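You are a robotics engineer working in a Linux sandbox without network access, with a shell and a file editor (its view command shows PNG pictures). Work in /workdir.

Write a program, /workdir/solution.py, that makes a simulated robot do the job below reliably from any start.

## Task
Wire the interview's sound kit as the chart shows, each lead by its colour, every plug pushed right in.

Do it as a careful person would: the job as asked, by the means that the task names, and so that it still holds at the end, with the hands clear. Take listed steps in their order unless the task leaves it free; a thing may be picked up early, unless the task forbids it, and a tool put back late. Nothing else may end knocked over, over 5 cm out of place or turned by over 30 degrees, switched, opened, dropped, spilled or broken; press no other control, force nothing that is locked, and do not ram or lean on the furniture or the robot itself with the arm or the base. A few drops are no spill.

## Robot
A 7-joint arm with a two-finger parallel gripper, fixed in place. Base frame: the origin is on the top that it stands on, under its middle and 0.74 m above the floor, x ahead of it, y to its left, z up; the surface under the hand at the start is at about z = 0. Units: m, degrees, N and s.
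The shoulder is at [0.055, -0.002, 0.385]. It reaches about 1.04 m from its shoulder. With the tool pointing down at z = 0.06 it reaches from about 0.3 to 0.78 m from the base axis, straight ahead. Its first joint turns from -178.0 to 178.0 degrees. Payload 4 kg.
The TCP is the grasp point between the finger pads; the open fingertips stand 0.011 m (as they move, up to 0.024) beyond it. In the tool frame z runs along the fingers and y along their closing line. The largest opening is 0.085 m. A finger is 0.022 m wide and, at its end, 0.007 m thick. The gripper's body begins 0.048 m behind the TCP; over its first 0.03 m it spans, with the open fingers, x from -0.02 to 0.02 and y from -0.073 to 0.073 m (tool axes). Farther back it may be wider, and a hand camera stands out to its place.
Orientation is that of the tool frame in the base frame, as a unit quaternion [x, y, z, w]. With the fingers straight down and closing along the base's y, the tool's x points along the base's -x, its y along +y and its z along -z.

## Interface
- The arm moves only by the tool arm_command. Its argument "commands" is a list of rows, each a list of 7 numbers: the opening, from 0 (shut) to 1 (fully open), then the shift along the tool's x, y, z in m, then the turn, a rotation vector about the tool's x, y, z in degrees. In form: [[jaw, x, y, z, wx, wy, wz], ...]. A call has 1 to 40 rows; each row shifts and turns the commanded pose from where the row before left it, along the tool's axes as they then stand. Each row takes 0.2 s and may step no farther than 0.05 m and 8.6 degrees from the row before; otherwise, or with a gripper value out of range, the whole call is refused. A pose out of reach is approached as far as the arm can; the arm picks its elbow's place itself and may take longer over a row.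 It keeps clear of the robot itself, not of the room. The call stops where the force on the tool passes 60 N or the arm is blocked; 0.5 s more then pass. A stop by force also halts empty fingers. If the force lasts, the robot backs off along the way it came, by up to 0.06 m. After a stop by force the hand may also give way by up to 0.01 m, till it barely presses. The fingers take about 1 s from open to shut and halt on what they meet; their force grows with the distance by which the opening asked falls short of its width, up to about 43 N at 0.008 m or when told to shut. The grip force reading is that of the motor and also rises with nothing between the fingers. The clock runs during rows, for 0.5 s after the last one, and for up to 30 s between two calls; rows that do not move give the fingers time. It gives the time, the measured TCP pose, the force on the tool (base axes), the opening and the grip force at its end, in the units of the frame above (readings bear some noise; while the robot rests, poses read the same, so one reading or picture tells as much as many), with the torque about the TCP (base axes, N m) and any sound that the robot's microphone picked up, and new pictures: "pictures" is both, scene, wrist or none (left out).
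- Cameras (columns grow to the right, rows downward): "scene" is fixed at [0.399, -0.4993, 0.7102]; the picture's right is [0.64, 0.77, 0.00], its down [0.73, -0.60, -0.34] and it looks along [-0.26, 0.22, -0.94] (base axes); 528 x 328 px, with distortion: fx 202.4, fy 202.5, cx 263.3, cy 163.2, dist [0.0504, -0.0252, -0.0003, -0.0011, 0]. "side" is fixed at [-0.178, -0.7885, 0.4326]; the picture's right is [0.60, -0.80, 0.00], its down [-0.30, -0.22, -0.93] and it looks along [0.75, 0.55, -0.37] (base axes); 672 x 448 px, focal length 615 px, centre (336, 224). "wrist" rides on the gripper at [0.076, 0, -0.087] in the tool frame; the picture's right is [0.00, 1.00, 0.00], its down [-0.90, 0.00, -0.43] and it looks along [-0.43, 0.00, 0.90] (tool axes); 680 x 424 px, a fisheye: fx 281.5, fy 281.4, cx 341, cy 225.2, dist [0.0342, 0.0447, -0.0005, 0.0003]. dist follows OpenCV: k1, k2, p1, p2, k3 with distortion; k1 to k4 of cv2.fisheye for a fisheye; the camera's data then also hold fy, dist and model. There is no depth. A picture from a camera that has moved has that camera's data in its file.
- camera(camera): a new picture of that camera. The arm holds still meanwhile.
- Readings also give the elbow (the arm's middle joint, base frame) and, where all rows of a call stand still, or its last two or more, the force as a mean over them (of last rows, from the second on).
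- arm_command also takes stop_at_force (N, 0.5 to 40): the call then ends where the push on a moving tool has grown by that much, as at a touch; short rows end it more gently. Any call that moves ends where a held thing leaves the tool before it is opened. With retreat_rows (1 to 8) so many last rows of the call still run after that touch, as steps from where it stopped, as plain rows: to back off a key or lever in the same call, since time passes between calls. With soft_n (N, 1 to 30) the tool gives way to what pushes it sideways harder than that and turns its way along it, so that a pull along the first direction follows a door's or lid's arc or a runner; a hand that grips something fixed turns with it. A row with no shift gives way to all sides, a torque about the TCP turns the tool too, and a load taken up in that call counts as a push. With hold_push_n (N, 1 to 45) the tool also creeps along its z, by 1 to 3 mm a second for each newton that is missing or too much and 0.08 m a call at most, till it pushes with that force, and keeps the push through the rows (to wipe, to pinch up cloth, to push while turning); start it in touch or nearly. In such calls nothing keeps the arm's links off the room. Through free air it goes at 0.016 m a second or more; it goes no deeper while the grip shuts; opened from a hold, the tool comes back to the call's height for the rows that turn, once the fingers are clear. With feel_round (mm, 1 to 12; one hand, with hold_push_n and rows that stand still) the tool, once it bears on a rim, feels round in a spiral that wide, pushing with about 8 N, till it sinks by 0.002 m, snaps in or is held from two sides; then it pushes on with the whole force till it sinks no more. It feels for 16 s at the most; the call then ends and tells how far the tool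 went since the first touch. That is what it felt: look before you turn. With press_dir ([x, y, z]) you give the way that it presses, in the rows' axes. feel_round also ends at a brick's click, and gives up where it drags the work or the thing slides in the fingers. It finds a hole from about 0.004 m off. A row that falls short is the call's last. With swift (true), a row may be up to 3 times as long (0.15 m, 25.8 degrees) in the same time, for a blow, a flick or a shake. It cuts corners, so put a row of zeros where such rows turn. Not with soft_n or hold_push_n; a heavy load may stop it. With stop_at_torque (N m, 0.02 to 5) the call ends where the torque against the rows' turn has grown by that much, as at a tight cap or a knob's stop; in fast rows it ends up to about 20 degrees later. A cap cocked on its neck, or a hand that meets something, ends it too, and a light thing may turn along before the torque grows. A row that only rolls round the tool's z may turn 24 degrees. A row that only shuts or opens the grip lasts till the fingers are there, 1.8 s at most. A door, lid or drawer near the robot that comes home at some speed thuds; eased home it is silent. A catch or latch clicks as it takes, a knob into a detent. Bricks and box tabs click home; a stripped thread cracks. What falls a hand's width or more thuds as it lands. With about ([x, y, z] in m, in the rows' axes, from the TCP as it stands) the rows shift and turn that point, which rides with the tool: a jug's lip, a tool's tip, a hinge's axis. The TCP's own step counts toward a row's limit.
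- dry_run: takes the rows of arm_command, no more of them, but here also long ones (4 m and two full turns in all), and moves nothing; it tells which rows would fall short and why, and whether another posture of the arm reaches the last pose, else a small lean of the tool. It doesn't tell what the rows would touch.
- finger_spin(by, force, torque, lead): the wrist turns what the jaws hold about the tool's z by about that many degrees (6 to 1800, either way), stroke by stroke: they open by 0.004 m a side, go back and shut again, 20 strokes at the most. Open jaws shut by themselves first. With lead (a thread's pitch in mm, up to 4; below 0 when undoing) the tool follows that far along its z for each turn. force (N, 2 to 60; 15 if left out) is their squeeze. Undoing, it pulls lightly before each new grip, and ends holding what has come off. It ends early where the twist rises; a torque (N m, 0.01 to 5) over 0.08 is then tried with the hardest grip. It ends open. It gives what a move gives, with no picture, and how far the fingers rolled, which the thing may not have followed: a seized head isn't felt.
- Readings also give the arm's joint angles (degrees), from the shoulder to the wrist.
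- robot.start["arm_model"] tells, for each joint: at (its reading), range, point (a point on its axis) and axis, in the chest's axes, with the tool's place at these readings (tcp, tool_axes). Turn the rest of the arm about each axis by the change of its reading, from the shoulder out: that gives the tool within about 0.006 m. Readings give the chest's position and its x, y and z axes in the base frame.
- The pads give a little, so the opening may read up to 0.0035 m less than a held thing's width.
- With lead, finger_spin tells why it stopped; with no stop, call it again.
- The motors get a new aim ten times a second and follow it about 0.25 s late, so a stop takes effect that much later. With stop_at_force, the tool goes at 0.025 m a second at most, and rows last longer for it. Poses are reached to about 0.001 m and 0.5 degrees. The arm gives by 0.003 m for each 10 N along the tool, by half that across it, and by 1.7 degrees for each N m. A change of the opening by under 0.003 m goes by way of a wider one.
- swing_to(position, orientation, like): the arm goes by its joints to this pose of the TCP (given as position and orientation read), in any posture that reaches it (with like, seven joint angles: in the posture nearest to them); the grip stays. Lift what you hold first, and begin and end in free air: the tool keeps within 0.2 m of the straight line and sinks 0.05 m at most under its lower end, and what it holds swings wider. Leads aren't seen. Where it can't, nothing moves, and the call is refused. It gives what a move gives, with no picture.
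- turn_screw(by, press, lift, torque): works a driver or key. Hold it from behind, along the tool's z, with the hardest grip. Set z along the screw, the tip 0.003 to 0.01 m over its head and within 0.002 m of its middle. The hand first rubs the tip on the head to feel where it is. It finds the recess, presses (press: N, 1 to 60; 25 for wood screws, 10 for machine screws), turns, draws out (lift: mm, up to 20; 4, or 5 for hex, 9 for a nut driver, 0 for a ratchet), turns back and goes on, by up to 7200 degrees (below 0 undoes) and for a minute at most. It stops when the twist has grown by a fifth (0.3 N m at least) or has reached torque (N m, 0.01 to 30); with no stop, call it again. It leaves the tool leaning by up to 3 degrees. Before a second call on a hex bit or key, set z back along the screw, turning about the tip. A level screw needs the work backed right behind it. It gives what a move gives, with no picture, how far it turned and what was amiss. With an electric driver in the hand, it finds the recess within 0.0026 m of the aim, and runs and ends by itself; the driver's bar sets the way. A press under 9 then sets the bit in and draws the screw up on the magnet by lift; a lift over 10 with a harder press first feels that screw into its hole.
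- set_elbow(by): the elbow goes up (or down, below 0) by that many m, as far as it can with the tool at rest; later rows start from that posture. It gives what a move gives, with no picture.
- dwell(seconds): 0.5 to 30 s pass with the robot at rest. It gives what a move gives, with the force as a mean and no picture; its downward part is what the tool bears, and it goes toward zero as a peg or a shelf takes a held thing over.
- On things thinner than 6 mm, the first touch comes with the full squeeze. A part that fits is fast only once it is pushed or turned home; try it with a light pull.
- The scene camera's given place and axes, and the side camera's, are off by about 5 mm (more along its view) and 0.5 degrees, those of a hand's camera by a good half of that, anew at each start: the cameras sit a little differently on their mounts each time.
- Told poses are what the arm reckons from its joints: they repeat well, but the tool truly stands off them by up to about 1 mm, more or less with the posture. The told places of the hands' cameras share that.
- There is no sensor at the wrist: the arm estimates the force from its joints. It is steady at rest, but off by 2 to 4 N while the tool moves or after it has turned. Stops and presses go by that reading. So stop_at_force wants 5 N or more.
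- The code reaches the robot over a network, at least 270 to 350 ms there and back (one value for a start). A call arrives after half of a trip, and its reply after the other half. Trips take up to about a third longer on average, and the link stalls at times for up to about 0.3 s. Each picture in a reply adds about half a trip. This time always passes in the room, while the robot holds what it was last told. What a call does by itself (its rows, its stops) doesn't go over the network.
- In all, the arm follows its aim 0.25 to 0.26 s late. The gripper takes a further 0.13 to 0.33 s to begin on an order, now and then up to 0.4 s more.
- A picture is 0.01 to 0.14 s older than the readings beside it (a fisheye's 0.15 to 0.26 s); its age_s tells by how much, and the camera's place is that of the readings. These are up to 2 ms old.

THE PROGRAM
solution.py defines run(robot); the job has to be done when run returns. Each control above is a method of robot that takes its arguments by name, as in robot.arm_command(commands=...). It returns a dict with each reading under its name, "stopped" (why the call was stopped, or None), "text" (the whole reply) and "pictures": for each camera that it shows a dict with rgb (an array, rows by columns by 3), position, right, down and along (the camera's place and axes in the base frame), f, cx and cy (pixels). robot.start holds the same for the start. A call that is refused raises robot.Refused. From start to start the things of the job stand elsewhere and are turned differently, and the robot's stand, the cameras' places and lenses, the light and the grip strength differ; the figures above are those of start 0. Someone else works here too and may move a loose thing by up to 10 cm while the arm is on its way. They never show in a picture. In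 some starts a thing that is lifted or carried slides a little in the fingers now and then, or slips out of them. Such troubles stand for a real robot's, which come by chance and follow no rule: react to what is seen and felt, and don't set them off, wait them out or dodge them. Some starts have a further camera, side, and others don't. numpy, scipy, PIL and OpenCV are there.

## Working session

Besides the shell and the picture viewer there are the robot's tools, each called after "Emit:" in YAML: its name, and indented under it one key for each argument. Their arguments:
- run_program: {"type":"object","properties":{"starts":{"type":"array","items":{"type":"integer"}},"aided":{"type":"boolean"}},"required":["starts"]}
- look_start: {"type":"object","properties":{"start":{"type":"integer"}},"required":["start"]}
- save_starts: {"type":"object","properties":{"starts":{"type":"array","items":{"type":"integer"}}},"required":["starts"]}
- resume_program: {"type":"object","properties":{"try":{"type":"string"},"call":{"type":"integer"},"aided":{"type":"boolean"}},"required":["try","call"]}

Start 0 reads:
clock: 0.0
position: [0.1985, -0.4146, 0.3378]
orientation: [0.0, 1.0, 0.0, 0.0]
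contact_force: [0.0, 0.0, 0.0]
ft_torque: [0.0, 0.0, 0.0]
finger_gap: 0.0852
finger_force: 0.0
joint angles: [-68.1, 21.0, 5.1, 93.5, -2.0, 65.6, -106.3]
elbow: [0.1109, -0.142, 0.778]
chest position: [0.0001, -0.0, 0.3848]
chest axes: [[1.0, 0.0004, 0.0], [-0.0004, 1.0, 0.0], [0.0, 0.0, 1.0]]
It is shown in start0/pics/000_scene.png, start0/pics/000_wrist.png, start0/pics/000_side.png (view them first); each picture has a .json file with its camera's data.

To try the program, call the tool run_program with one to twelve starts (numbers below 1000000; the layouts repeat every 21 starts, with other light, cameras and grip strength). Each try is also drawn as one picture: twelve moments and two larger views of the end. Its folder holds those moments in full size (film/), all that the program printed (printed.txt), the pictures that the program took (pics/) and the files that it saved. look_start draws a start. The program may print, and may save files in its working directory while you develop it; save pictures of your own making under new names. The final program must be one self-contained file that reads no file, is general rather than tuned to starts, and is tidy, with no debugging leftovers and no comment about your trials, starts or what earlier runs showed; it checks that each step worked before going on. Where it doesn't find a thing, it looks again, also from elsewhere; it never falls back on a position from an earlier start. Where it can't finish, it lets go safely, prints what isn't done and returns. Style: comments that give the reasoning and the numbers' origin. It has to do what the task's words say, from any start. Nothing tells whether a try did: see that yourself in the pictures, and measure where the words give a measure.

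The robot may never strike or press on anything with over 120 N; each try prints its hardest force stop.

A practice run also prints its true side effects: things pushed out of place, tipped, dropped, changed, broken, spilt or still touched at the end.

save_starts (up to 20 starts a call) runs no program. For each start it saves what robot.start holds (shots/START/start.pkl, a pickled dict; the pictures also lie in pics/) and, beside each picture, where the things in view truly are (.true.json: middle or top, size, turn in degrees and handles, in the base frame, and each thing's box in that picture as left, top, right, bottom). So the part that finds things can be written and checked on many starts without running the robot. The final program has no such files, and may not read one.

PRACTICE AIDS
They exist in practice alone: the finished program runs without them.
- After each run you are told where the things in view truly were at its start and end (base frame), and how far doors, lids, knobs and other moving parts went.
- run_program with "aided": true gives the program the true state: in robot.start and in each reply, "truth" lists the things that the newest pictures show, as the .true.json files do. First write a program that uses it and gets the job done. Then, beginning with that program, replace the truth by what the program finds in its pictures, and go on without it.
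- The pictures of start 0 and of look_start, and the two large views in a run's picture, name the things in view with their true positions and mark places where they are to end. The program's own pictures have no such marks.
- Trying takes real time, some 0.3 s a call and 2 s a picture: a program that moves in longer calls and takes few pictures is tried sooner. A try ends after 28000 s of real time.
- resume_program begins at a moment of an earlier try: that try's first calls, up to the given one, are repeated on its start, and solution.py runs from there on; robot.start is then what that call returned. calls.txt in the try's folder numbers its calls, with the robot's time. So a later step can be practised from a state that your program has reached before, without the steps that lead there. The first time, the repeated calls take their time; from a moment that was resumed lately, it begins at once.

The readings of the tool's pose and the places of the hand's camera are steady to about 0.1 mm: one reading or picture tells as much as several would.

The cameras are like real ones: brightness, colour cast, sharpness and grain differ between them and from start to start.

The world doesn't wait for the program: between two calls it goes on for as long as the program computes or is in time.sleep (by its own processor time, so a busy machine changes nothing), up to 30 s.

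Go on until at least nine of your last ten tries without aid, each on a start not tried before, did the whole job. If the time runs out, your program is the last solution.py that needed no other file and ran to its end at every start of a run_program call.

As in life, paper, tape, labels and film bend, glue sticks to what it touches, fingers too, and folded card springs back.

```bash
cd /workdir; ls -laR . | head -50; cat start0/pics/*.json; nproc; python3 -V
```

```text
.:
total 16
drwxr-xr-x  4 agent agent 4096 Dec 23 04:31 .
drwxr-xr-x 22 root  root  4096 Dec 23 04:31 ..
drwxr-xr-x  2 agent agent 4096 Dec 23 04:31 pics
drwxr-xr-x  3 agent agent 4096 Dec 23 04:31 start0

./pics:
total 8
drwxr-xr-x 2 agent agent 4096 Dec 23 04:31 .
drwxr-xr-x 4 agent agent 4096 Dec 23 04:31 ..

./start0:
total 12
drwxr-xr-x 3 agent agent 4096 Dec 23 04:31 .
drwxr-xr-x 4 agent agent 4096 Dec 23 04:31 ..
drwxr-xr-x 2 agent agent 4096 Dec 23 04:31 pics

./start0/pics:
total 1144
drwxr-xr-x 2 agent agent   4096 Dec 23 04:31 .
drwxr-xr-x 3 agent agent   4096 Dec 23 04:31 ..
-rw-r--r-- 1 agent agent    275 Jan  1  1970 000_scene.json
-rw-r--r-- 1 agent agent 248473 Jan  1  1970 000_scene.png
-rw-r--r-- 1 agent agent    199 Jan  1  1970 000_side.json
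-rw-r--r-- 1 agent agent 491084 Jan  1  1970 000_side.png
-rw-r--r-- 1 agent agent    272 Jan  1  1970 000_wrist.json
-rw-r--r-- 1 agent agent 408327 Jan  1  1970 000_wrist.png
{"position": [0.399, -0.4993, 0.7102], "right": [0.6368, 0.771, 0.0], "down": [0.7253, -0.599, -0.3394], "along": [-0.2617, 0.2161, -0.9407], "f": 202.4, "cx": 263.3, "cy": 163.2, "fy": 202.5, "dist": [0.0504, -0.0252, -0.0003, -0.0011, 0], "model": "radial", "age_s": 0.026}{"position": [-0.178, -0.7885, 0.4326], "right": [0.5956, -0.8033, 0.0], "down": [-0.2961, -0.2195, -0.9296], "along": [0.7467, 0.5537, -0.3686], "f": 615.4, "cx": 336.0, "cy": 224.0, "age_s": 0.018}{"position": [0.1237, -0.4154, 0.4244], "right": [-0.0002, 1.0, 0.0001], "down": [0.9025, 0.0001, 0.4308], "along": [0.4308, 0.0001, -0.9025], "f": 281.5, "cx": 341.0, "cy": 225.2, "fy": 281.4, "dist": [0.0342, 0.0447, -0.0005, 0.0003], "model": "fisheye", "age_s": 0.195}2
Python 3.13.15
```

View /workdir/start0/pics/000_scene.png

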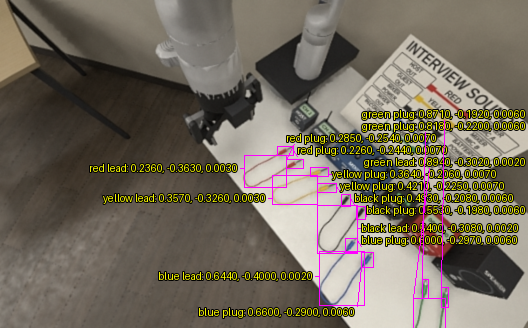

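View /workdir/start0/pics/000_wrist.png

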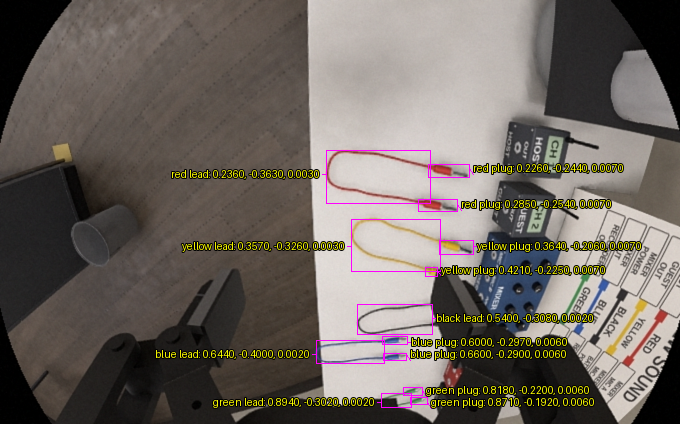

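View /workdir/start0/pics/000_side.png

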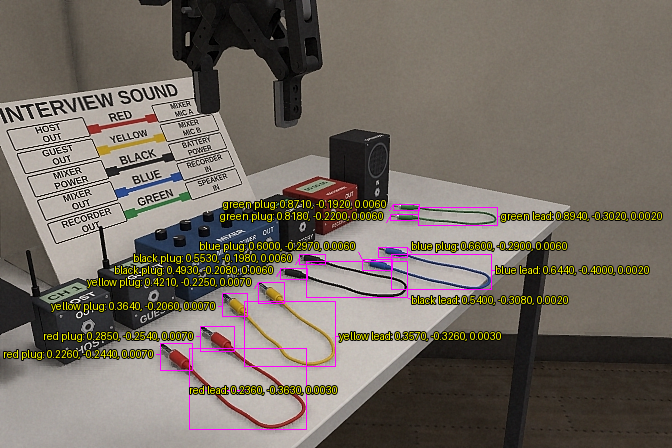

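Emit:
save_starts:
  starts: [0,1,2,3,4,5,6,7,8,9,10,11,12,13,14,15,16,17,18,19]

```text
shots/0: start.pkl, pics/000_scene.true.json, pics/000_wrist.true.json, pics/000_side.true.json
shots/1: start.pkl, pics/000_scene.true.json, pics/000_wrist.true.json, pics/000_side.true.json
shots/2: start.pkl, pics/000_scene.true.json, pics/000_wrist.true.json, pics/000_side.true.json
shots/3: start.pkl, pics/000_scene.true.json, pics/000_wrist.true.json, pics/000_side.true.json
shots/4: start.pkl, pics/000_scene.true.json, pics/000_wrist.true.json, pics/000_side.true.json
shots/5: start.pkl, pics/000_scene.true.json, pics/000_wrist.true.json, pics/000_side.true.json
shots/6: start.pkl, pics/000_scene.true.json, pics/000_wrist.true.json, pics/000_side.true.json
shots/7: start.pkl, pics/000_scene.true.json, pics/000_wrist.true.json, pics/000_side.true.json
shots/8: start.pkl, pics/000_scene.true.json, pics/000_wrist.true.json, pics/000_side.true.json
start 9: the simulator could not run this start; take another
shots/10: start.pkl, pics/000_scene.true.json, pics/000_wrist.true.json, pics/000_side.true.json
shots/11: start.pkl, pics/000_scene.true.json, pics/000_wrist.true.json, pics/000_side.true.json
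shots/12: start.pkl, pics/000_scene.true.json, pics/000_wrist.true.json, pics/000_side.true.json
shots/13: start.pkl, pics/000_scene.true.json, pics/000_wrist.true.json, pics/000_side.true.json
shots/14: start.pkl, pics/000_scene.true.json, pics/000_wrist.true.json, pics/000_side.true.json
shots/15: start.pkl, pics/000_scene.true.json, pics/000_wrist.true.json, pics/000_side.true.json
shots/16: start.pkl, pics/000_scene.true.json, pics/000_wrist.true.json, pics/000_side.true.json
shots/17: start.pkl, pics/000_scene.true.json, pics/000_wrist.true.json, pics/000_side.true.json
shots/18: start.pkl, pics/000_scene.true.json, pics/000_wrist.true.json, pics/000_side.true.json
shots/19: start.pkl, pics/000_scene.true.json, pics/000_wrist.true.json, pics/000_side.true.json
```

```bash
cd /workdir; ls -R shots | head -40; cat shots/0/pics/*true.json; pip list 2>/dev/null; free -g
```

```text
shots:
0
1
10
11
12
13
14
15
16
17
18
19
2
3
4
5
6
7
8

shots/0:
pics
start.pkl

shots/0/pics:
000_scene.json
000_scene.png
000_scene.true.json
000_side.json
000_side.png
000_side.true.json
000_wrist.json
000_wrist.png
000_wrist.true.json

shots/1:
pics
start.pkl

{"time_s": 0.0, "things": [{"name": "red lead", "centre": [0.236, -0.363, 0.003], "corners": [[0.203, -0.421, 0.002], [0.248, -0.431, 0.002], [0.28, -0.286, 0.007], [0.22, -0.276, 0.007]], "top_z": 0.007, "box": [244, 155, 286, 187]}, {"name": "red plug", "centre": [0.226, -0.244, 0.007], "size": [0.014, 0.014, 0.07], "yaw": -10.0, "tilt": 90, "foot_top_z": [0.0, 0.014], "box": [277, 146, 293, 155]}, {"name": "red plug", "centre": [0.285, -0.254, 0.007], "size": [0.014, 0.014, 0.07], "yaw": -10.0, "tilt": 90, "foot_top_z": [0.0, 0.014], "box": [286, 159, 303, 168]}, {"name": "yellow lead", "centre": [0.357, -0.326, 0.003], "corners":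 [[0.316, -0.379, 0.002], [0.353, -0.392, 0.002], [0.411, -0.257, 0.007], [0.354, -0.238, 0.007]], "top_z": 0.007, "box": [272, 175, 317, 204]}, {"name": "yellow plug", "centre": [0.364, -0.206, 0.007], "size": [0.014, 0.014, 0.07], "yaw": -18.0, "tilt": 90, "foot_top_z": [0.0, 0.014], "box": [310, 167, 328, 176]}, {"name": "yellow plug", "centre": [0.421, -0.225, 0.007], "size": [0.014, 0.014, 0.07], "yaw": -18.0, "tilt": 90, "foot_top_z": [0.0, 0.014], "box": [317, 183, 336, 192]}, {"name": "black lead", "centre": [0.54, -0.308, 0.002], "corners": [[0.497, -0.23, 0.006], [0.533, -0.374, 0.002], [0.573, -0.366, 0.002], [0.556, -0.221, 0.006]], "top_z": 0.006, "box": [317, 205, 357, 253]}, {"name": "black plug", "centre": [0.493, -0.208, 0.006], "size": [0.012, 0.012, 0.05], "yaw": 9.0, "tilt": 90, "foot_top_z": [0.0, 0.012], "box": [341, 194, 350, 206]}, {"name": "black plug", "centre": [0.553, -0.198, 0.006], "size": [0.012, 0.012, 0.05], "yaw": 9.0, "tilt": 90, "foot_top_z": [0.0, 0.012], "box": [356, 206, 365, 219]}, {"name": "blue lead", "centre": [0.644, -0.4, 0.002], "corners": [[0.603, -0.322, 0.006], [0.63, -0.464, 0.002], [0.677, -0.457, 0.002], [0.663, -0.314, 0.006]], "top_z": 0.006, "box": [319, 251, 364, 305]}, {"name": "blue plug", "centre": [0.6, -0.297, 0.006], "size": [0.012, 0.012, 0.054], "yaw": 7.0, "tilt": 90, "foot_top_z": [0.0, 0.012], "box": [345, 238, 357, 252]}, {"name": "blue plug", "centre": [0.66, -0.29, 0.006], "size": [0.012, 0.012, 0.054], "yaw": 7.0, "tilt": 90, "foot_top_z": [0.0, 0.012], "box": [361, 252, 373, 267]}, {"name": "green lead", "centre": [0.894, -0.302, 0.002], "corners": [[0.829, -0.242, 0.006], [0.908, -0.368, 0.002], [0.943, -0.348, 0.002], [0.883, -0.215, 0.006]], "top_z": 0.006, "box": [413, 298, 445, 341]}, {"name": "green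 plug", "centre": [0.818, -0.22, 0.006], "size": [0.012, 0.012, 0.054], "yaw": 27.0, "tilt": 90, "foot_top_z": [0.0, 0.012], "box": [422, 279, 428, 298]}, {"name": "green plug", "centre": [0.871, -0.192, 0.006], "size": [0.012, 0.012, 0.054], "yaw": 27.0, "tilt": 90, "foot_top_z": [0.0, 0.012], "box": [441, 287, 448, 307]}]}{"time_s": 0.0, "things": [{"name": "red lead", "centre": [0.236, -0.363, 0.003], "corners": [[0.203, -0.421, 0.002], [0.248, -0.431, 0.002], [0.28, -0.286, 0.007], [0.22, -0.276, 0.007]], "top_z": 0.007, "box": [189, 348, 306, 429]}, {"name": "red plug", "centre": [0.226, -0.244, 0.007], "size": [0.014, 0.014, 0.07], "yaw": -10.0, "tilt": 90, "foot_top_z": [0.0, 0.014], "box": [160, 343, 192, 370]}, {"name": "red plug", "centre": [0.285, -0.254, 0.007], "size": [0.014, 0.014, 0.07], "yaw": -10.0, "tilt": 90, "foot_top_z": [0.0, 0.014], "box": [200, 326, 234, 351]}, {"name": "yellow lead", "centre": [0.357, -0.326, 0.003], "corners": [[0.316, -0.379, 0.002], [0.353, -0.392, 0.002], [0.411, -0.257, 0.007], [0.354, -0.238, 0.007]], "top_z": 0.007, "box": [244, 301, 335, 366]}, {"name": "yellow plug", "centre": [0.364, -0.206, 0.007], "size": [0.014, 0.014, 0.07], "yaw": -18.0, "tilt": 90, "foot_top_z": [0.0, 0.014], "box": [222, 293, 247, 316]}, {"name": "yellow plug", "centre": [0.421, -0.225, 0.007], "size": [0.014, 0.014, 0.07], "yaw": -18.0, "tilt": 90, "foot_top_z": [0.0, 0.014], "box": [258, 282, 284, 303]}, {"name": "black lead", "centre": [0.54, -0.308, 0.002], "corners": [[0.497, -0.23, 0.006], [0.533, -0.374, 0.002], [0.573, -0.366, 0.002], [0.556, -0.221, 0.006]], "top_z": 0.006, "box": [306, 261, 407, 297]}, {"name": "black plug", "centre": [0.493, -0.208, 0.006], "size": [0.012, 0.012, 0.05], "yaw": 9.0, "tilt": 90, "foot_top_z": [0.0, 0.012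], "box": [280, 268, 307, 279]}, {"name": "black plug", "centre": [0.553, -0.198, 0.006], "size": [0.012, 0.012, 0.05], "yaw": 9.0, "tilt": 90, "foot_top_z": [0.0, 0.012], "box": [299, 254, 325, 264]}, {"name": "blue lead", "centre": [0.644, -0.4, 0.002], "corners": [[0.603, -0.322, 0.006], [0.63, -0.464, 0.002], [0.677, -0.457, 0.002], [0.663, -0.314, 0.006]], "top_z": 0.006, "box": [391, 254, 491, 289]}, {"name": "blue plug", "centre": [0.6, -0.297, 0.006], "size": [0.012, 0.012, 0.054], "yaw": 7.0, "tilt": 90, "foot_top_z": [0.0, 0.012], "box": [362, 259, 392, 270]}, {"name": "blue plug", "centre": [0.66, -0.29, 0.006], "size": [0.012, 0.012, 0.054], "yaw": 7.0, "tilt": 90, "foot_top_z": [0.0, 0.012], "box": [378, 247, 407, 257]}, {"name": "green lead", "centre": [0.894, -0.302, 0.002], "corners": [[0.829, -0.242, 0.006], [0.908, -0.368, 0.002], [0.943, -0.348, 0.002], [0.883, -0.215, 0.006]], "top_z": 0.006, "box": [418, 207, 497, 225]}, {"name": "green plug", "centre": [0.818, -0.22, 0.006], "size": [0.012, 0.012, 0.054], "yaw": 27.0, "tilt": 90, "foot_top_z": [0.0, 0.012], "box": [390, 214, 418, 220]}, {"name": "green plug", "centre": [0.871, -0.192, 0.006], "size": [0.012, 0.012, 0.054], "yaw": 27.0, "tilt": 90, "foot_top_z": [0.0, 0.012], "box": [393, 204, 419, 210]}]}{"time_s": 0.0, "things": [{"name": "red lead", "centre": [0.236, -0.363, 0.003], "corners": [[0.203, -0.421, 0.002], [0.248, -0.431, 0.002], [0.28, -0.286, 0.007], [0.22, -0.276, 0.007]], "top_z": 0.007, "box": [326, 150, 430, 203]}, {"name": "red plug", "centre": [0.226, -0.244, 0.007], "size": [0.014, 0.014, 0.07], "yaw": -10.0, "tilt": 90, "foot_top_z": [0.0, 0.014], "box": [428, 164, 469, 177]}, {"name": "red plug", "centre": [0.285, -0.254, 0.007], "size": [0.014, 0.014, 0.07], "yaw": -10.0, "tilt":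 90, "foot_top_z": [0.0, 0.014], "box": [418, 199, 457, 211]}, {"name": "yellow lead", "centre": [0.357, -0.326, 0.003], "corners": [[0.316, -0.379, 0.002], [0.353, -0.392, 0.002], [0.411, -0.257, 0.007], [0.354, -0.238, 0.007]], "top_z": 0.007, "box": [351, 219, 440, 271]}, {"name": "yellow plug", "centre": [0.364, -0.206, 0.007], "size": [0.014, 0.014, 0.07], "yaw": -18.0, "tilt": 90, "foot_top_z": [0.0, 0.014], "box": [439, 240, 473, 254]}, {"name": "yellow plug", "centre": [0.421, -0.225, 0.007], "size": [0.014, 0.014, 0.07], "yaw": -18.0, "tilt": 90, "foot_top_z": [0.0, 0.014], "box": [425, 267, 437, 276]}, {"name": "black lead", "centre": [0.54, -0.308, 0.002], "corners": [[0.497, -0.23, 0.006], [0.533, -0.374, 0.002], [0.573, -0.366, 0.002], [0.556, -0.221, 0.006]], "top_z": 0.006, "box": [357, 304, 432, 334]}, {"name": "black plug", "centre": [0.493, -0.208, 0.006], "size": [0.012, 0.012, 0.05], "yaw": 9.0, "tilt": 90, "foot_top_z": [0.0, 0.012]}, {"name": "black plug", "centre": [0.553, -0.198, 0.006], "size": [0.012, 0.012, 0.05], "yaw": 9.0, "tilt": 90, "foot_top_z": [0.0, 0.012]}, {"name": "blue lead", "centre": [0.644, -0.4, 0.002], "corners": [[0.603, -0.322, 0.006], [0.63, -0.464, 0.002], [0.677, -0.457, 0.002], [0.663, -0.314, 0.006]], "top_z": 0.006, "box": [316, 340, 384, 363]}, {"name": "blue plug", "centre": [0.6, -0.297, 0.006], "size": [0.012, 0.012, 0.054], "yaw": 7.0, "tilt": 90, "foot_top_z": [0.0, 0.012], "box": [382, 336, 407, 344]}, {"name": "blue plug", "centre": [0.66, -0.29, 0.006], "size": [0.012, 0.012, 0.054], "yaw": 7.0, "tilt": 90, "foot_top_z": [0.0, 0.012], "box": [383, 353, 406, 360]}, {"name": "green lead", "centre": [0.894, -0.302, 0.002], "corners": [[0.829, -0.242, 0.006], [0.908, -0.368, 0.002], [0.943, -0.348, 0.002], [0.883,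 -0.215, 0.006]], "top_z": 0.006, "box": [381, 393, 411, 407]}, {"name": "green plug", "centre": [0.818, -0.22, 0.006], "size": [0.012, 0.012, 0.054], "yaw": 27.0, "tilt": 90, "foot_top_z": [0.0, 0.012], "box": [403, 387, 422, 395]}, {"name": "green plug", "centre": [0.871, -0.192, 0.006], "size": [0.012, 0.012, 0.054], "yaw": 27.0, "tilt": 90, "foot_top_z": [0.0, 0.012], "box": [410, 397, 427, 404]}]}               total        used        free      shared  buff/cache   available
Mem:               3           0           3           0           0           3
Swap:              0           0           0
```

```bash
cd /workdir; mkdir -p dev; cat > dev/mont.py <<'E'
import cv2,numpy as np,sys,glob
def mont(files,cols,scale=1,out='dev/m.png',labels=None):
    ims=[cv2.imread(f) if isinstance(f,str) else f for f in files]
    ims=[cv2.resize(i,None,fx=scale,fy=scale,interpolation=cv2.INTER_CUBIC if scale>1 else cv2.INTER_AREA) for i in ims]
    h=max(i.shape[0] for i in ims);w=max(i.shape[1] for i in ims)
    rows=(len(ims)+cols-1)//cols
    M=np.zeros((rows*h,cols*w,3),np.uint8)
    for k,i in enumerate(ims):
        if i.ndim==2:i=cv2.cvtColor(i,cv2.COLOR_GRAY2BGR)
        M[k//cols*h:k//cols*h+i.shape[0],k%cols*w:k%cols*w+i.shape[1]]=i
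        if labels: cv2.putText(M,str(labels[k]),(k%cols*w+3,k//cols*h+14),0,0.5,(0,255,255),1)
    cv2.imwrite(out,M)
E
python3 -c "
import sys;sys.path.insert(0,'dev')
from mont import *
S=[0,1,2,3,4,5,6,7,8,10,11,12]
mont([f'shots/{s}/pics/000_side.png' for s in S[:9]],3,0.9,'dev/m1.png',S)
mont([f'shots/{s}/pics/000_scene.png' for s in S],3,1,'dev/m2.png',S)
"
```

```text
(no output)
```

View /workdir/dev/m1.png

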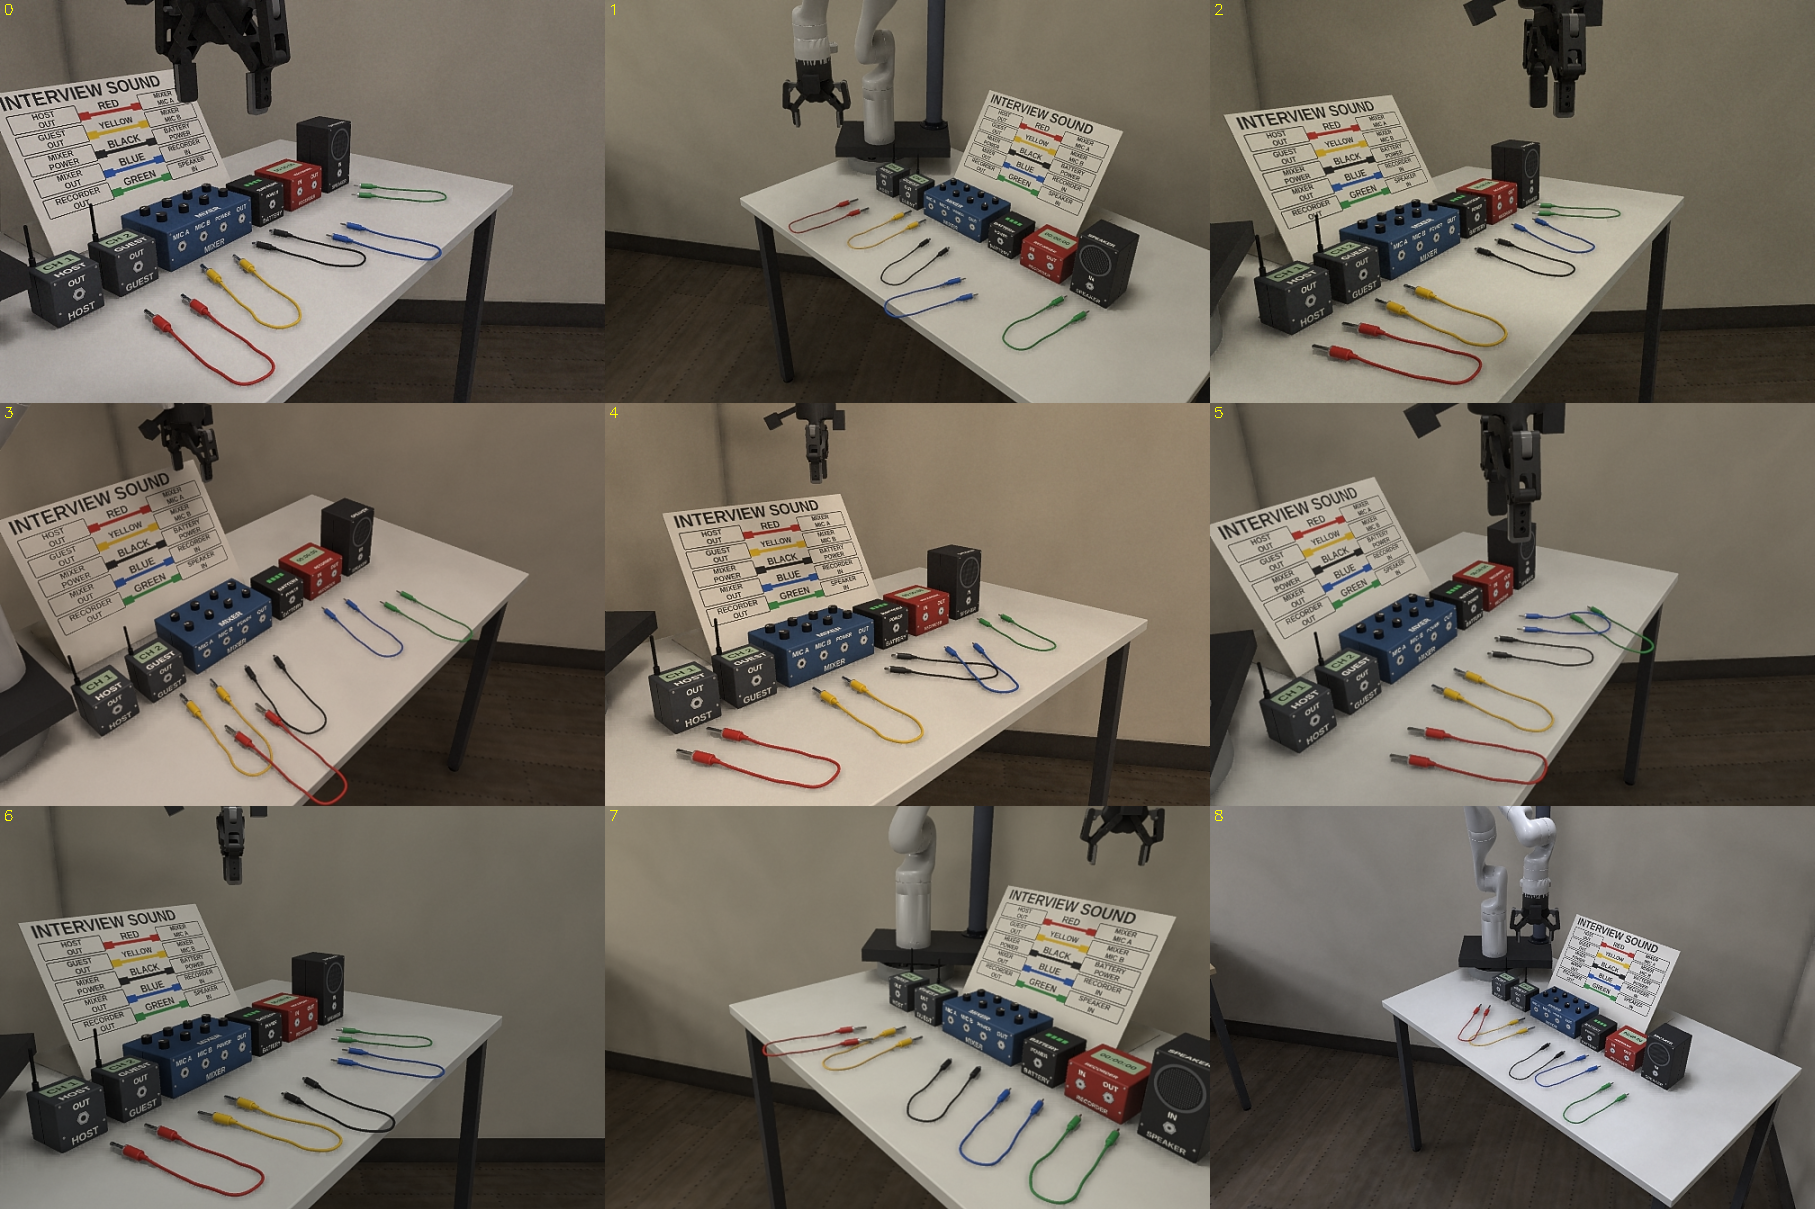

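View /workdir/dev/m2.png

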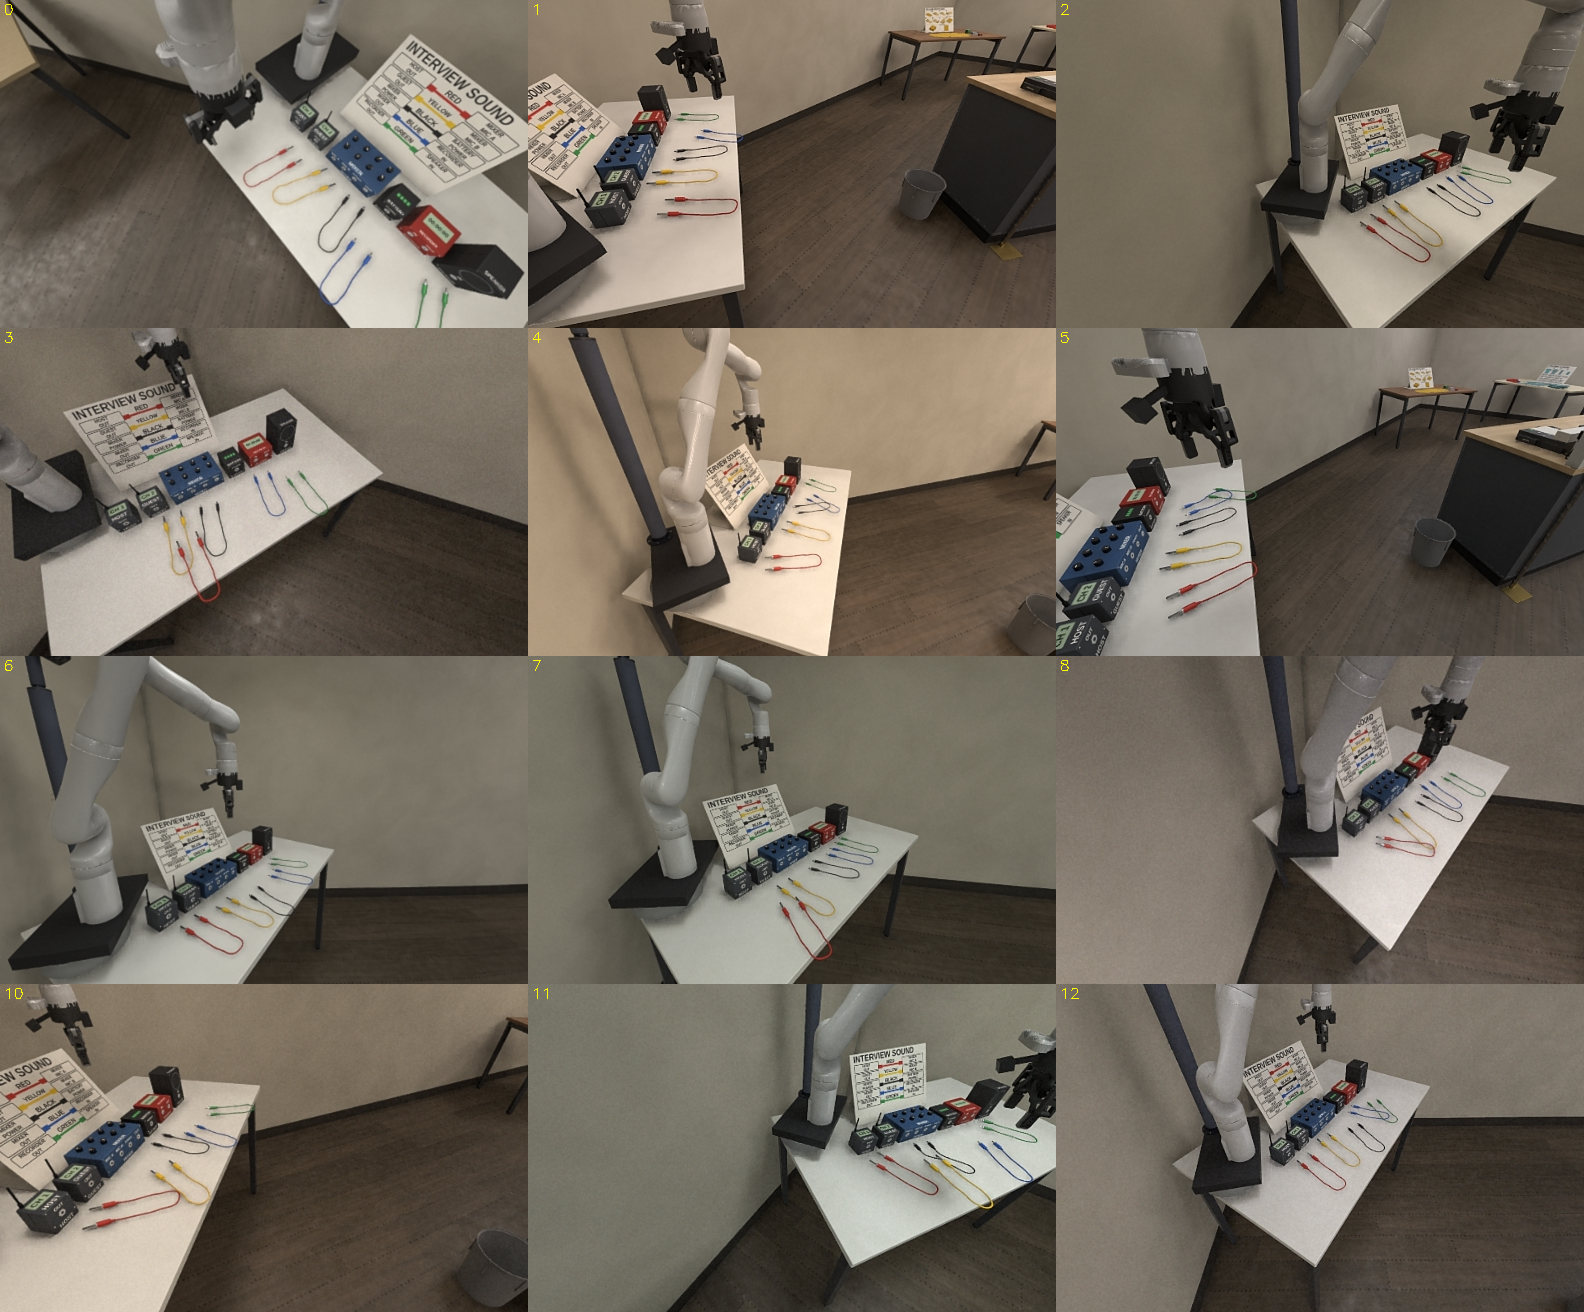

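```bash
cd /workdir; python3 -c "
import sys;sys.path.insert(0,'dev')
from mont import *
import pickle,json,glob
S=[10,11,12,13,14,15,16,17,18,19]
mont([f'shots/{s}/pics/000_side.png' for s in S[:9]],3,0.9,'dev/m1.png',S)
for s in range(20):
    if s==9: continue
    st=pickle.load(open(f'shots/{s}/start.pkl','rb'))
    th={}
    for f in glob.glob(f'shots/{s}/pics/*true.json'):
        for t in json.load(open(f))['things']:
            th[(t['name'],tuple(t['centre']))]=t
    print(s,st['position'],st['orientation'],st['chest position'],st['joint angles'],{c:(p['rgb'].shape[:2],p['f']) for c,p in st['pictures'].items()})
    print('   ',[(k[0][:3],k[1],t.get('yaw')) for k,t in th.items() if 'lead' not in k[0]])
"
```

```text
0 [0.1985, -0.4146, 0.3378] [0.0, 1.0, 0.0, 0.0] [0.0001, -0.0, 0.3848] [-68.1, 21.0, 5.1, 93.5, -2.0, 65.6, -106.3] {'scene': ((328, 528), 202.4), 'wrist': ((424, 680), 281.5), 'side': ((448, 672), 615.4)}
    [('red', (0.226, -0.244, 0.007), -10.0), ('red', (0.285, -0.254, 0.007), -10.0), ('yel', (0.364, -0.206, 0.007), -18.0), ('yel', (0.421, -0.225, 0.007), -18.0), ('bla', (0.493, -0.208, 0.006), 9.0), ('bla', (0.553, -0.198, 0.006), 9.0), ('blu', (0.6, -0.297, 0.006), 7.0), ('blu', (0.66, -0.29, 0.006), 7.0), ('gre', (0.818, -0.22, 0.006), 27.0), ('gre', (0.871, -0.192, 0.006), 27.0)]
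1 [0.4726, -0.1055, 0.3223] [-0.001, 1.0, 0.001, 0.001] [0.0, -0.0001, 0.3848] [24.2, 27.7, 57.1, 98.8, -25.1, 67.3, -140.1] {'scene': ((328, 528), 253.0), 'wrist': ((424, 680), 281.5), 'side': ((448, 672), 615.4)}
    [('red', (0.29, -0.078, 0.007), 35.0), ('red', (0.339, -0.044, 0.007), 35.0), ('yel', (0.355, 0.076, 0.007), 40.0), ('yel', (0.401, 0.115, 0.007), 40.0), ('bla', (0.486, 0.136, 0.006), 50.0), ('bla', (0.525, 0.182, 0.006), 50.0), ('blu', (0.638, 0.206, 0.006), 22.0), ('blu', (0.694, 0.228, 0.006), 22.0), ('gre', (0.702, 0.424, 0.006), 35.0), ('gre', (0.751, 0.459, 0.006), 35.0)]
2 [0.5312, -0.1128, 0.3203] [0.001, 1.0, 0.0, 0.001] [-0.0, -0.0001, 0.3848] [17.5, 34.2, 51.6, 87.2, -27.7, 72.0, -142.2] {'scene': ((328, 528), 220.2), 'wrist': ((424, 680), 281.5), 'side': ((448, 672), 568.0)}
    [('red', (0.261, -0.069, 0.007), 54.0), ('red', (0.295, -0.02, 0.007), 54.0), ('yel', (0.335, 0.034, 0.007), 40.0), ('yel', (0.381, 0.073, 0.007), 40.0), ('bla', (0.514, 0.207, 0.006), 36.0), ('bla', (0.562, 0.242, 0.006), 36.0), ('blu', (0.614, 0.32, 0.006), 23.0), ('blu', (0.669, 0.343, 0.006), 23.0), ('gre', (0.695, 0.396, 0.006), 69.0), ('gre', (0.716, 0.453, 0.006), 69.0)]
3 [0.5382, 0.0742, 0.2823] [0.0, 1.0, 0.0, 0.0] [-0.0, 0.0, 0.385] [-22.2, 41.3, -53.8, 88.4, 35.0, 68.4, 142.0] {'scene': ((328, 528), 215.4), 'wrist': ((424, 680), 281.5), 'side': ((448, 672), 580.1)}
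    [('red', (0.287, -0.313, 0.007), 0.0), ('red', (0.352, -0.315, 0.007), -4.0), ('yel', (0.277, -0.199, 0.007), -8.0), ('yel', (0.335, -0.21, 0.007), -10.0), ('bla', (0.402, -0.217, 0.006), -19.0), ('bla', (0.459, -0.237, 0.006), -19.0), ('blu', (0.644, -0.207, 0.006), -14.0), ('blu', (0.702, -0.221, 0.006), -14.0), ('gre', (0.752, -0.289, 0.006), -3.0), ('gre', (0.812, -0.292, 0.006), -3.0), ('wir', (0.395, 0.113, 0.133), -2.0)]
4 [0.4121, 0.3552, 0.3287] [0.001, 1.0, 0.001, 0.0] [0.0, 0.0001, 0.3848] [38.6, 30.0, -10.4, 81.4, 5.5, 69.0, 130.2] {'scene': ((328, 528), 225.9), 'wrist': ((424, 680), 281.5), 'side': ((448, 672), 606.5)}
    [('red', (0.288, -0.103, 0.007), 67.0), ('red', (0.311, -0.048, 0.007), 67.0), ('yel', (0.438, 0.061, 0.007), 40.0), ('yel', (0.484, 0.1, 0.007), 40.0), ('bla', (0.558, 0.155, 0.006), 75.0), ('bla', (0.572, 0.214, 0.006), 77.0), ('blu', (0.662, 0.236, 0.007), 20.0), ('blu', (0.719, 0.25, 0.006), 15.0), ('gre', (0.755, 0.394, 0.006), 26.0), ('gre', (0.809, 0.42, 0.006), 26.0), ('wir', (0.315, 0.4, 0.133), 43.0)]
5 [0.4843, -0.1308, 0.3728] [0.001, 1.0, 0.0, -0.001] [0.0001, -0.0001, 0.385] [11.9, 23.3, 42.8, 88.9, -16.2, 74.3, -147.1] {'scene': ((328, 528), 225.4), 'wrist': ((424, 680), 281.5), 'side': ((448, 672), 557.7)}
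    [('red', (0.359, -0.065, 0.007), 61.0), ('red', (0.388, -0.013, 0.007), 61.0), ('yel', (0.43, 0.081, 0.007), 42.0), ('yel', (0.475, 0.121, 0.007), 42.0), ('bla', (0.545, 0.175, 0.006), 63.0), ('bla', (0.572, 0.228, 0.006), 63.0), ('blu', (0.629, 0.254, 0.006), 71.0), ('blu', (0.648, 0.311, 0.006), 71.0), ('gre', (0.741, 0.277, 0.006), 21.0), ('gre', (0.797, 0.298, 0.006), 21.0)]
6 [0.4485, 0.1544, 0.3505] [0.001, 1.0, 0.0, 0.001] [-0.0001, 0.0001, 0.3846] [-11.6, 24.9, -47.8, 94.4, 19.5, 69.4, 139.5] {'scene': ((328, 528), 213.5), 'wrist': ((424, 680), 281.5), 'side': ((448, 672), 604.3)}
    [('red', (0.287, -0.023, 0.007), 47.0), ('red', (0.328, 0.021, 0.007), 47.0), ('yel', (0.406, 0.048, 0.007), 52.0), ('yel', (0.445, 0.092, 0.007), 44.0), ('bla', (0.526, 0.093, 0.006), 34.0), ('bla', (0.568, 0.145, 0.006), 26.0), ('blu', (0.647, 0.226, 0.006), 55.0), ('blu', (0.682, 0.275, 0.006), 55.0), ('gre', (0.678, 0.345, 0.006), 67.0), ('gre', (0.702, 0.4, 0.006), 67.0), ('wir', (0.275, 0.442, 0.133), 44.0)]
7 [0.3116, 0.4274, 0.3619] [-0.001, 1.0, -0.001, 0.0] [-0.0002, -0.0002, 0.3848] [59.2, 27.5, -0.4, 78.5, 0.2, 74.1, 120.5] {'scene': ((328, 528), 221.9), 'wrist': ((424, 680), 281.5), 'side': ((448, 672), 568.4)}
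    [('red', (0.404, -0.096, 0.007), 24.0), ('red', (0.458, -0.072, 0.007), 24.0), ('yel', (0.4, -0.004, 0.007), 43.0), ('yel', (0.444, 0.037, 0.007), 43.0), ('bla', (0.529, 0.118, 0.006), 68.0), ('bla', (0.551, 0.173, 0.006), 68.0), ('blu', (0.622, 0.223, 0.006), 63.0), ('blu', (0.649, 0.276, 0.006), 63.0), ('gre', (0.686, 0.33, 0.006), 58.0), ('gre', (0.718, 0.381, 0.006), 58.0), ('wir', (0.258, 0.351, 0.133), 45.0)]
8 [0.4304, 0.1418, 0.3301] [0.0, 1.0, 0.0, 0.0] [0.0001, 0.0002, 0.3848] [-12.9, 23.0, -46.3, 100.5, 18.2, 64.3, 140.8] {'scene': ((328, 528), 209.0), 'wrist': ((424, 680), 281.5), 'side': ((448, 672), 615.4)}
    [('red', (0.314, -0.047, 0.007), 73.0), ('red', (0.322, -0.012, 0.007), 78.0), ('yel', (0.387, 0.09, 0.007), 35.0), ('yel', (0.439, 0.121, 0.007), 31.0), ('bla', (0.527, 0.182, 0.006), 46.0), ('bla', (0.568, 0.225, 0.006), 46.0), ('blu', (0.583, 0.292, 0.006), 30.0), ('blu', (0.635, 0.322, 0.006), 30.0), ('gre', (0.714, 0.351, 0.006), 38.0), ('gre', (0.762, 0.388, 0.006), 38.0), ('wir', (0.262, 0.41, 0.133), 46.0)]
10 [0.4346, 0.3379, 0.2831] [0.0, 1.0, 0.0, 0.0] [0.0001, -0.0, 0.3849] [36.3, 33.1, -8.9, 85.0, 5.5, 62.3, 133.6] {'scene': ((328, 528), 266.3), 'wrist': ((424, 680), 281.5), 'side': ((448, 672), 591.8)}
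    [('red', (0.321, -0.071, 0.007), 77.0), ('red', (0.343, -0.014, 0.007), 76.0), ('yel', (0.492, 0.026, 0.007), 18.0), ('yel', (0.55, 0.04, 0.007), 11.0), ('bla', (0.541, 0.185, 0.006), 37.0), ('bla', (0.589, 0.221, 0.006), 37.0), ('blu', (0.657, 0.184, 0.006), 26.0), ('blu', (0.711, 0.21, 0.006), 26.0), ('gre', (0.796, 0.269, 0.006), 68.0), ('gre', (0.819, 0.325, 0.006), 68.0), ('wir', (0.284, 0.372, 0.133), 46.0)]
11 [0.5385, -0.07, 0.292] [0.0, 1.0, 0.001, -0.001] [-0.0, 0.0, 0.3848] [18.7, 34.0, 43.8, 90.0, -25.1, 66.3, -149.5] {'scene': ((328, 528), 198.2), 'wrist': ((424, 680), 281.5), 'side': ((448, 672), 592.6)}
    [('red', (0.311, -0.068, 0.007), 68.0), ('red', (0.333, -0.012, 0.007), 68.0), ('yel', (0.487, 0.008, 0.007), 45.0), ('yel', (0.529, 0.05, 0.007), 45.0), ('bla', (0.442, 0.098, 0.006), 34.0), ('bla', (0.492, 0.132, 0.006), 34.0), ('blu', (0.678, 0.21, 0.006), 26.0), ('blu', (0.732, 0.236, 0.006), 26.0), ('gre', (0.719, 0.352, 0.006), 79.0), ('gre', (0.731, 0.411, 0.006), 79.0)]
12 [0.4246, 0.344, 0.3306] [0.0, 1.0, 0.0, 0.0] [0.0002, -0.0, 0.3848] [37.9, 29.9, -8.6, 81.0, 4.6, 69.4, 133.0] {'scene': ((328, 528), 234.3), 'wrist': ((424, 680), 281.5), 'side': ((448, 672), 497.2)}
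    [('red', (0.274, -0.017, 0.007), 34.0), ('red', (0.323, 0.016, 0.007), 34.0), ('yel', (0.377, 0.092, 0.007), 29.0), ('yel', (0.43, 0.122, 0.007), 29.0), ('bla', (0.526, 0.151, 0.006), 21.0), ('bla', (0.582, 0.172, 0.006), 21.0), ('blu', (0.576, 0.282, 0.006), 57.0), ('blu', (0.607, 0.333, 0.006), 60.0), ('gre', (0.687, 0.339, 0.007), 12.0), ('gre', (0.745, 0.353, 0.006), 13.0), ('wir', (0.257, 0.411, 0.133), 45.0)]
13 [0.4843, -0.055, 0.3276] [0.0, 1.0, 0.0, 0.0] [0.0, 0.0001, 0.3847] [28.6, 26.2, 52.7, 97.7, -22.4, 67.4, -149.9] {'scene': ((328, 528), 235.9), 'wrist': ((424, 680), 281.5), 'side': ((448, 672), 524.9)}
    [('red', (0.253, -0.037, 0.007), 49.0), ('red', (0.292, 0.008, 0.007), 49.0), ('yel', (0.39, 0.035, 0.007), 18.0), ('yel', (0.447, 0.054, 0.007), 18.0), ('bla', (0.467, 0.098, 0.006), 47.0), ('bla', (0.508, 0.142, 0.006), 47.0), ('blu', (0.529, 0.234, 0.006), 33.0), ('blu', (0.579, 0.267, 0.006), 33.0), ('gre', (0.681, 0.322, 0.006), 31.0), ('gre', (0.733, 0.352, 0.006), 31.0)]
14 [0.4707, 0.2726, 0.3298] [0.001, 1.0, 0.001, 0.0] [-0.0002, 0.0001, 0.3846] [18.4, 30.8, -24.3, 82.4, 12.9, 69.5, 135.7] {'scene': ((328, 528), 215.6), 'wrist': ((424, 680), 281.5), 'side': ((448, 672), 509.7)}
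    [('red', (0.254, -0.056, 0.007), 37.0), ('red', (0.302, -0.02, 0.007), 37.0), ('yel', (0.403, 0.113, 0.007), 49.0), ('yel', (0.442, 0.159, 0.007), 46.0), ('bla', (0.484, 0.195, 0.006), 29.0), ('bla', (0.536, 0.224, 0.006), 30.0), ('blu', (0.612, 0.169, 0.006), 24.0), ('blu', (0.667, 0.194, 0.006), 24.0), ('gre', (0.75, 0.235, 0.006), 38.0), ('gre', (0.798, 0.271, 0.006), 38.0), ('wir', (0.278, 0.436, 0.133), 48.0)]
15 [0.4365, -0.1698, 0.3746] [-0.001, 1.0, 0.0, 0.0] [-0.0001, 0.0001, 0.3847] [2.4, 17.6, 36.0, 94.3, -10.8, 71.6, -144.2] {'scene': ((328, 528), 234.2), 'wrist': ((424, 680), 281.5), 'side': ((448, 672), 615.4)}
    [('red', (0.364, -0.061, 0.007), 84.0), ('red', (0.376, -0.004, 0.007), 81.0), ('yel', (0.43, 0.068, 0.007), 51.0), ('yel', (0.461, 0.114, 0.007), 51.0), ('bla', (0.465, 0.197, 0.006), 29.0), ('bla', (0.517, 0.226, 0.006), 29.0), ('blu', (0.589, 0.267, 0.006), 74.0), ('blu', (0.605, 0.324, 0.006), 74.0), ('gre', (0.708, 0.35, 0.006), 77.0), ('gre', (0.721, 0.409, 0.006), 77.0)]
16 [0.3406, 0.4302, 0.3275] [0.0, 1.0, 0.0, 0.0] [-0.0, -0.0002, 0.3851] [62.1, 31.2, 8.9, 79.0, -4.9, 70.1, 127.2] {'scene': ((328, 528), 266.1), 'wrist': ((424, 680), 281.5), 'side': ((448, 672), 603.0)}
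    [('red', (0.314, 0.006, 0.007), 40.0), ('red', (0.359, 0.045, 0.007), 40.0), ('yel', (0.43, 0.074, 0.007), 65.0), ('yel', (0.456, 0.127, 0.007), 60.0), ('bla', (0.542, 0.149, 0.006), 40.0), ('bla', (0.589, 0.189, 0.006), 31.0), ('blu', (0.502, 0.222, 0.006), 42.0), ('blu', (0.539, 0.27, 0.006), 49.0), ('gre', (0.666, 0.314, 0.006), 40.0), ('gre', (0.712, 0.353, 0.006), 40.0), ('wir', (0.258, 0.419, 0.133), 47.0)]
17 [0.4168, 0.3484, 0.304] [0.0, 1.0, 0.0, 0.0] [-0.0001, -0.0001, 0.3849] [37.3, 31.3, -11.1, 84.2, 6.4, 65.1, 130.5] {'scene': ((328, 528), 259.2), 'wrist': ((424, 680), 281.5), 'side': ((448, 672), 507.5)}
    [('red', (0.338, -0.034, 0.007), 29.0), ('red', (0.39, -0.005, 0.007), 29.0), ('yel', (0.445, 0.008, 0.007), 35.0), ('yel', (0.494, 0.043, 0.007), 35.0), ('bla', (0.542, 0.101, 0.006), 52.0), ('bla', (0.579, 0.148, 0.006), 52.0), ('blu', (0.68, 0.164, 0.006), 66.0), ('blu', (0.704, 0.219, 0.006), 66.0), ('gre', (0.783, 0.335, 0.006), 76.0), ('gre', (0.797, 0.393, 0.006), 76.0), ('wir', (0.291, 0.379, 0.133), 46.0)]
18 [0.4604, 0.2892, 0.3575] [0.001, 1.0, 0.001, 0.001] [0.0001, 0.0001, 0.3845] [26.2, 28.3, -15.2, 79.4, 7.5, 73.2, 138.1] {'scene': ((328, 528), 258.0), 'wrist': ((424, 680), 281.5), 'side': ((448, 672), 521.0)}
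    [('red', (0.339, -0.116, 0.007), 51.0), ('red', (0.377, -0.07, 0.007), 51.0), ('yel', (0.438, 0.017, 0.007), 77.0), ('yel', (0.463, 0.067, 0.007), 77.0), ('bla', (0.533, 0.119, 0.006), 35.0), ('bla', (0.576, 0.155, 0.006), 36.0), ('blu', (0.623, 0.232, 0.006), 46.0), ('blu', (0.664, 0.275, 0.006), 46.0), ('gre', (0.771, 0.35, 0.006), 27.0), ('gre', (0.824, 0.378, 0.006), 27.0), ('wir', (0.346, 0.425, 0.133), 44.0)]
19 [0.4665, 0.0581, 0.3663] [0.0, 1.0, 0.0, 0.0] [-0.0001, -0.0, 0.3848] [-28.2, 24.1, -52.0, 93.6, 19.8, 72.0, 152.5] {'scene': ((328, 528), 259.9), 'wrist': ((424, 680), 281.5), 'side': ((448, 672), 615.4)}
    [('red', (0.169, -0.274, 0.007), -1.0), ('red', (0.229, -0.275, 0.007), -1.0), ('yel', (0.275, -0.229, 0.007), 8.0), ('yel', (0.335, -0.221, 0.007), 8.0), ('bla', (0.454, -0.277, 0.006), -20.0), ('bla', (0.51, -0.298, 0.006), -20.0), ('blu', (0.556, -0.296, 0.006), -18.0), ('blu', (0.613, -0.315, 0.006), -18.0), ('gre', (0.799, -0.203, 0.006), -17.0), ('gre', (0.856, -0.22, 0.006), -17.0), ('wir', (0.463, 0.105, 0.133), -3.0)]
```

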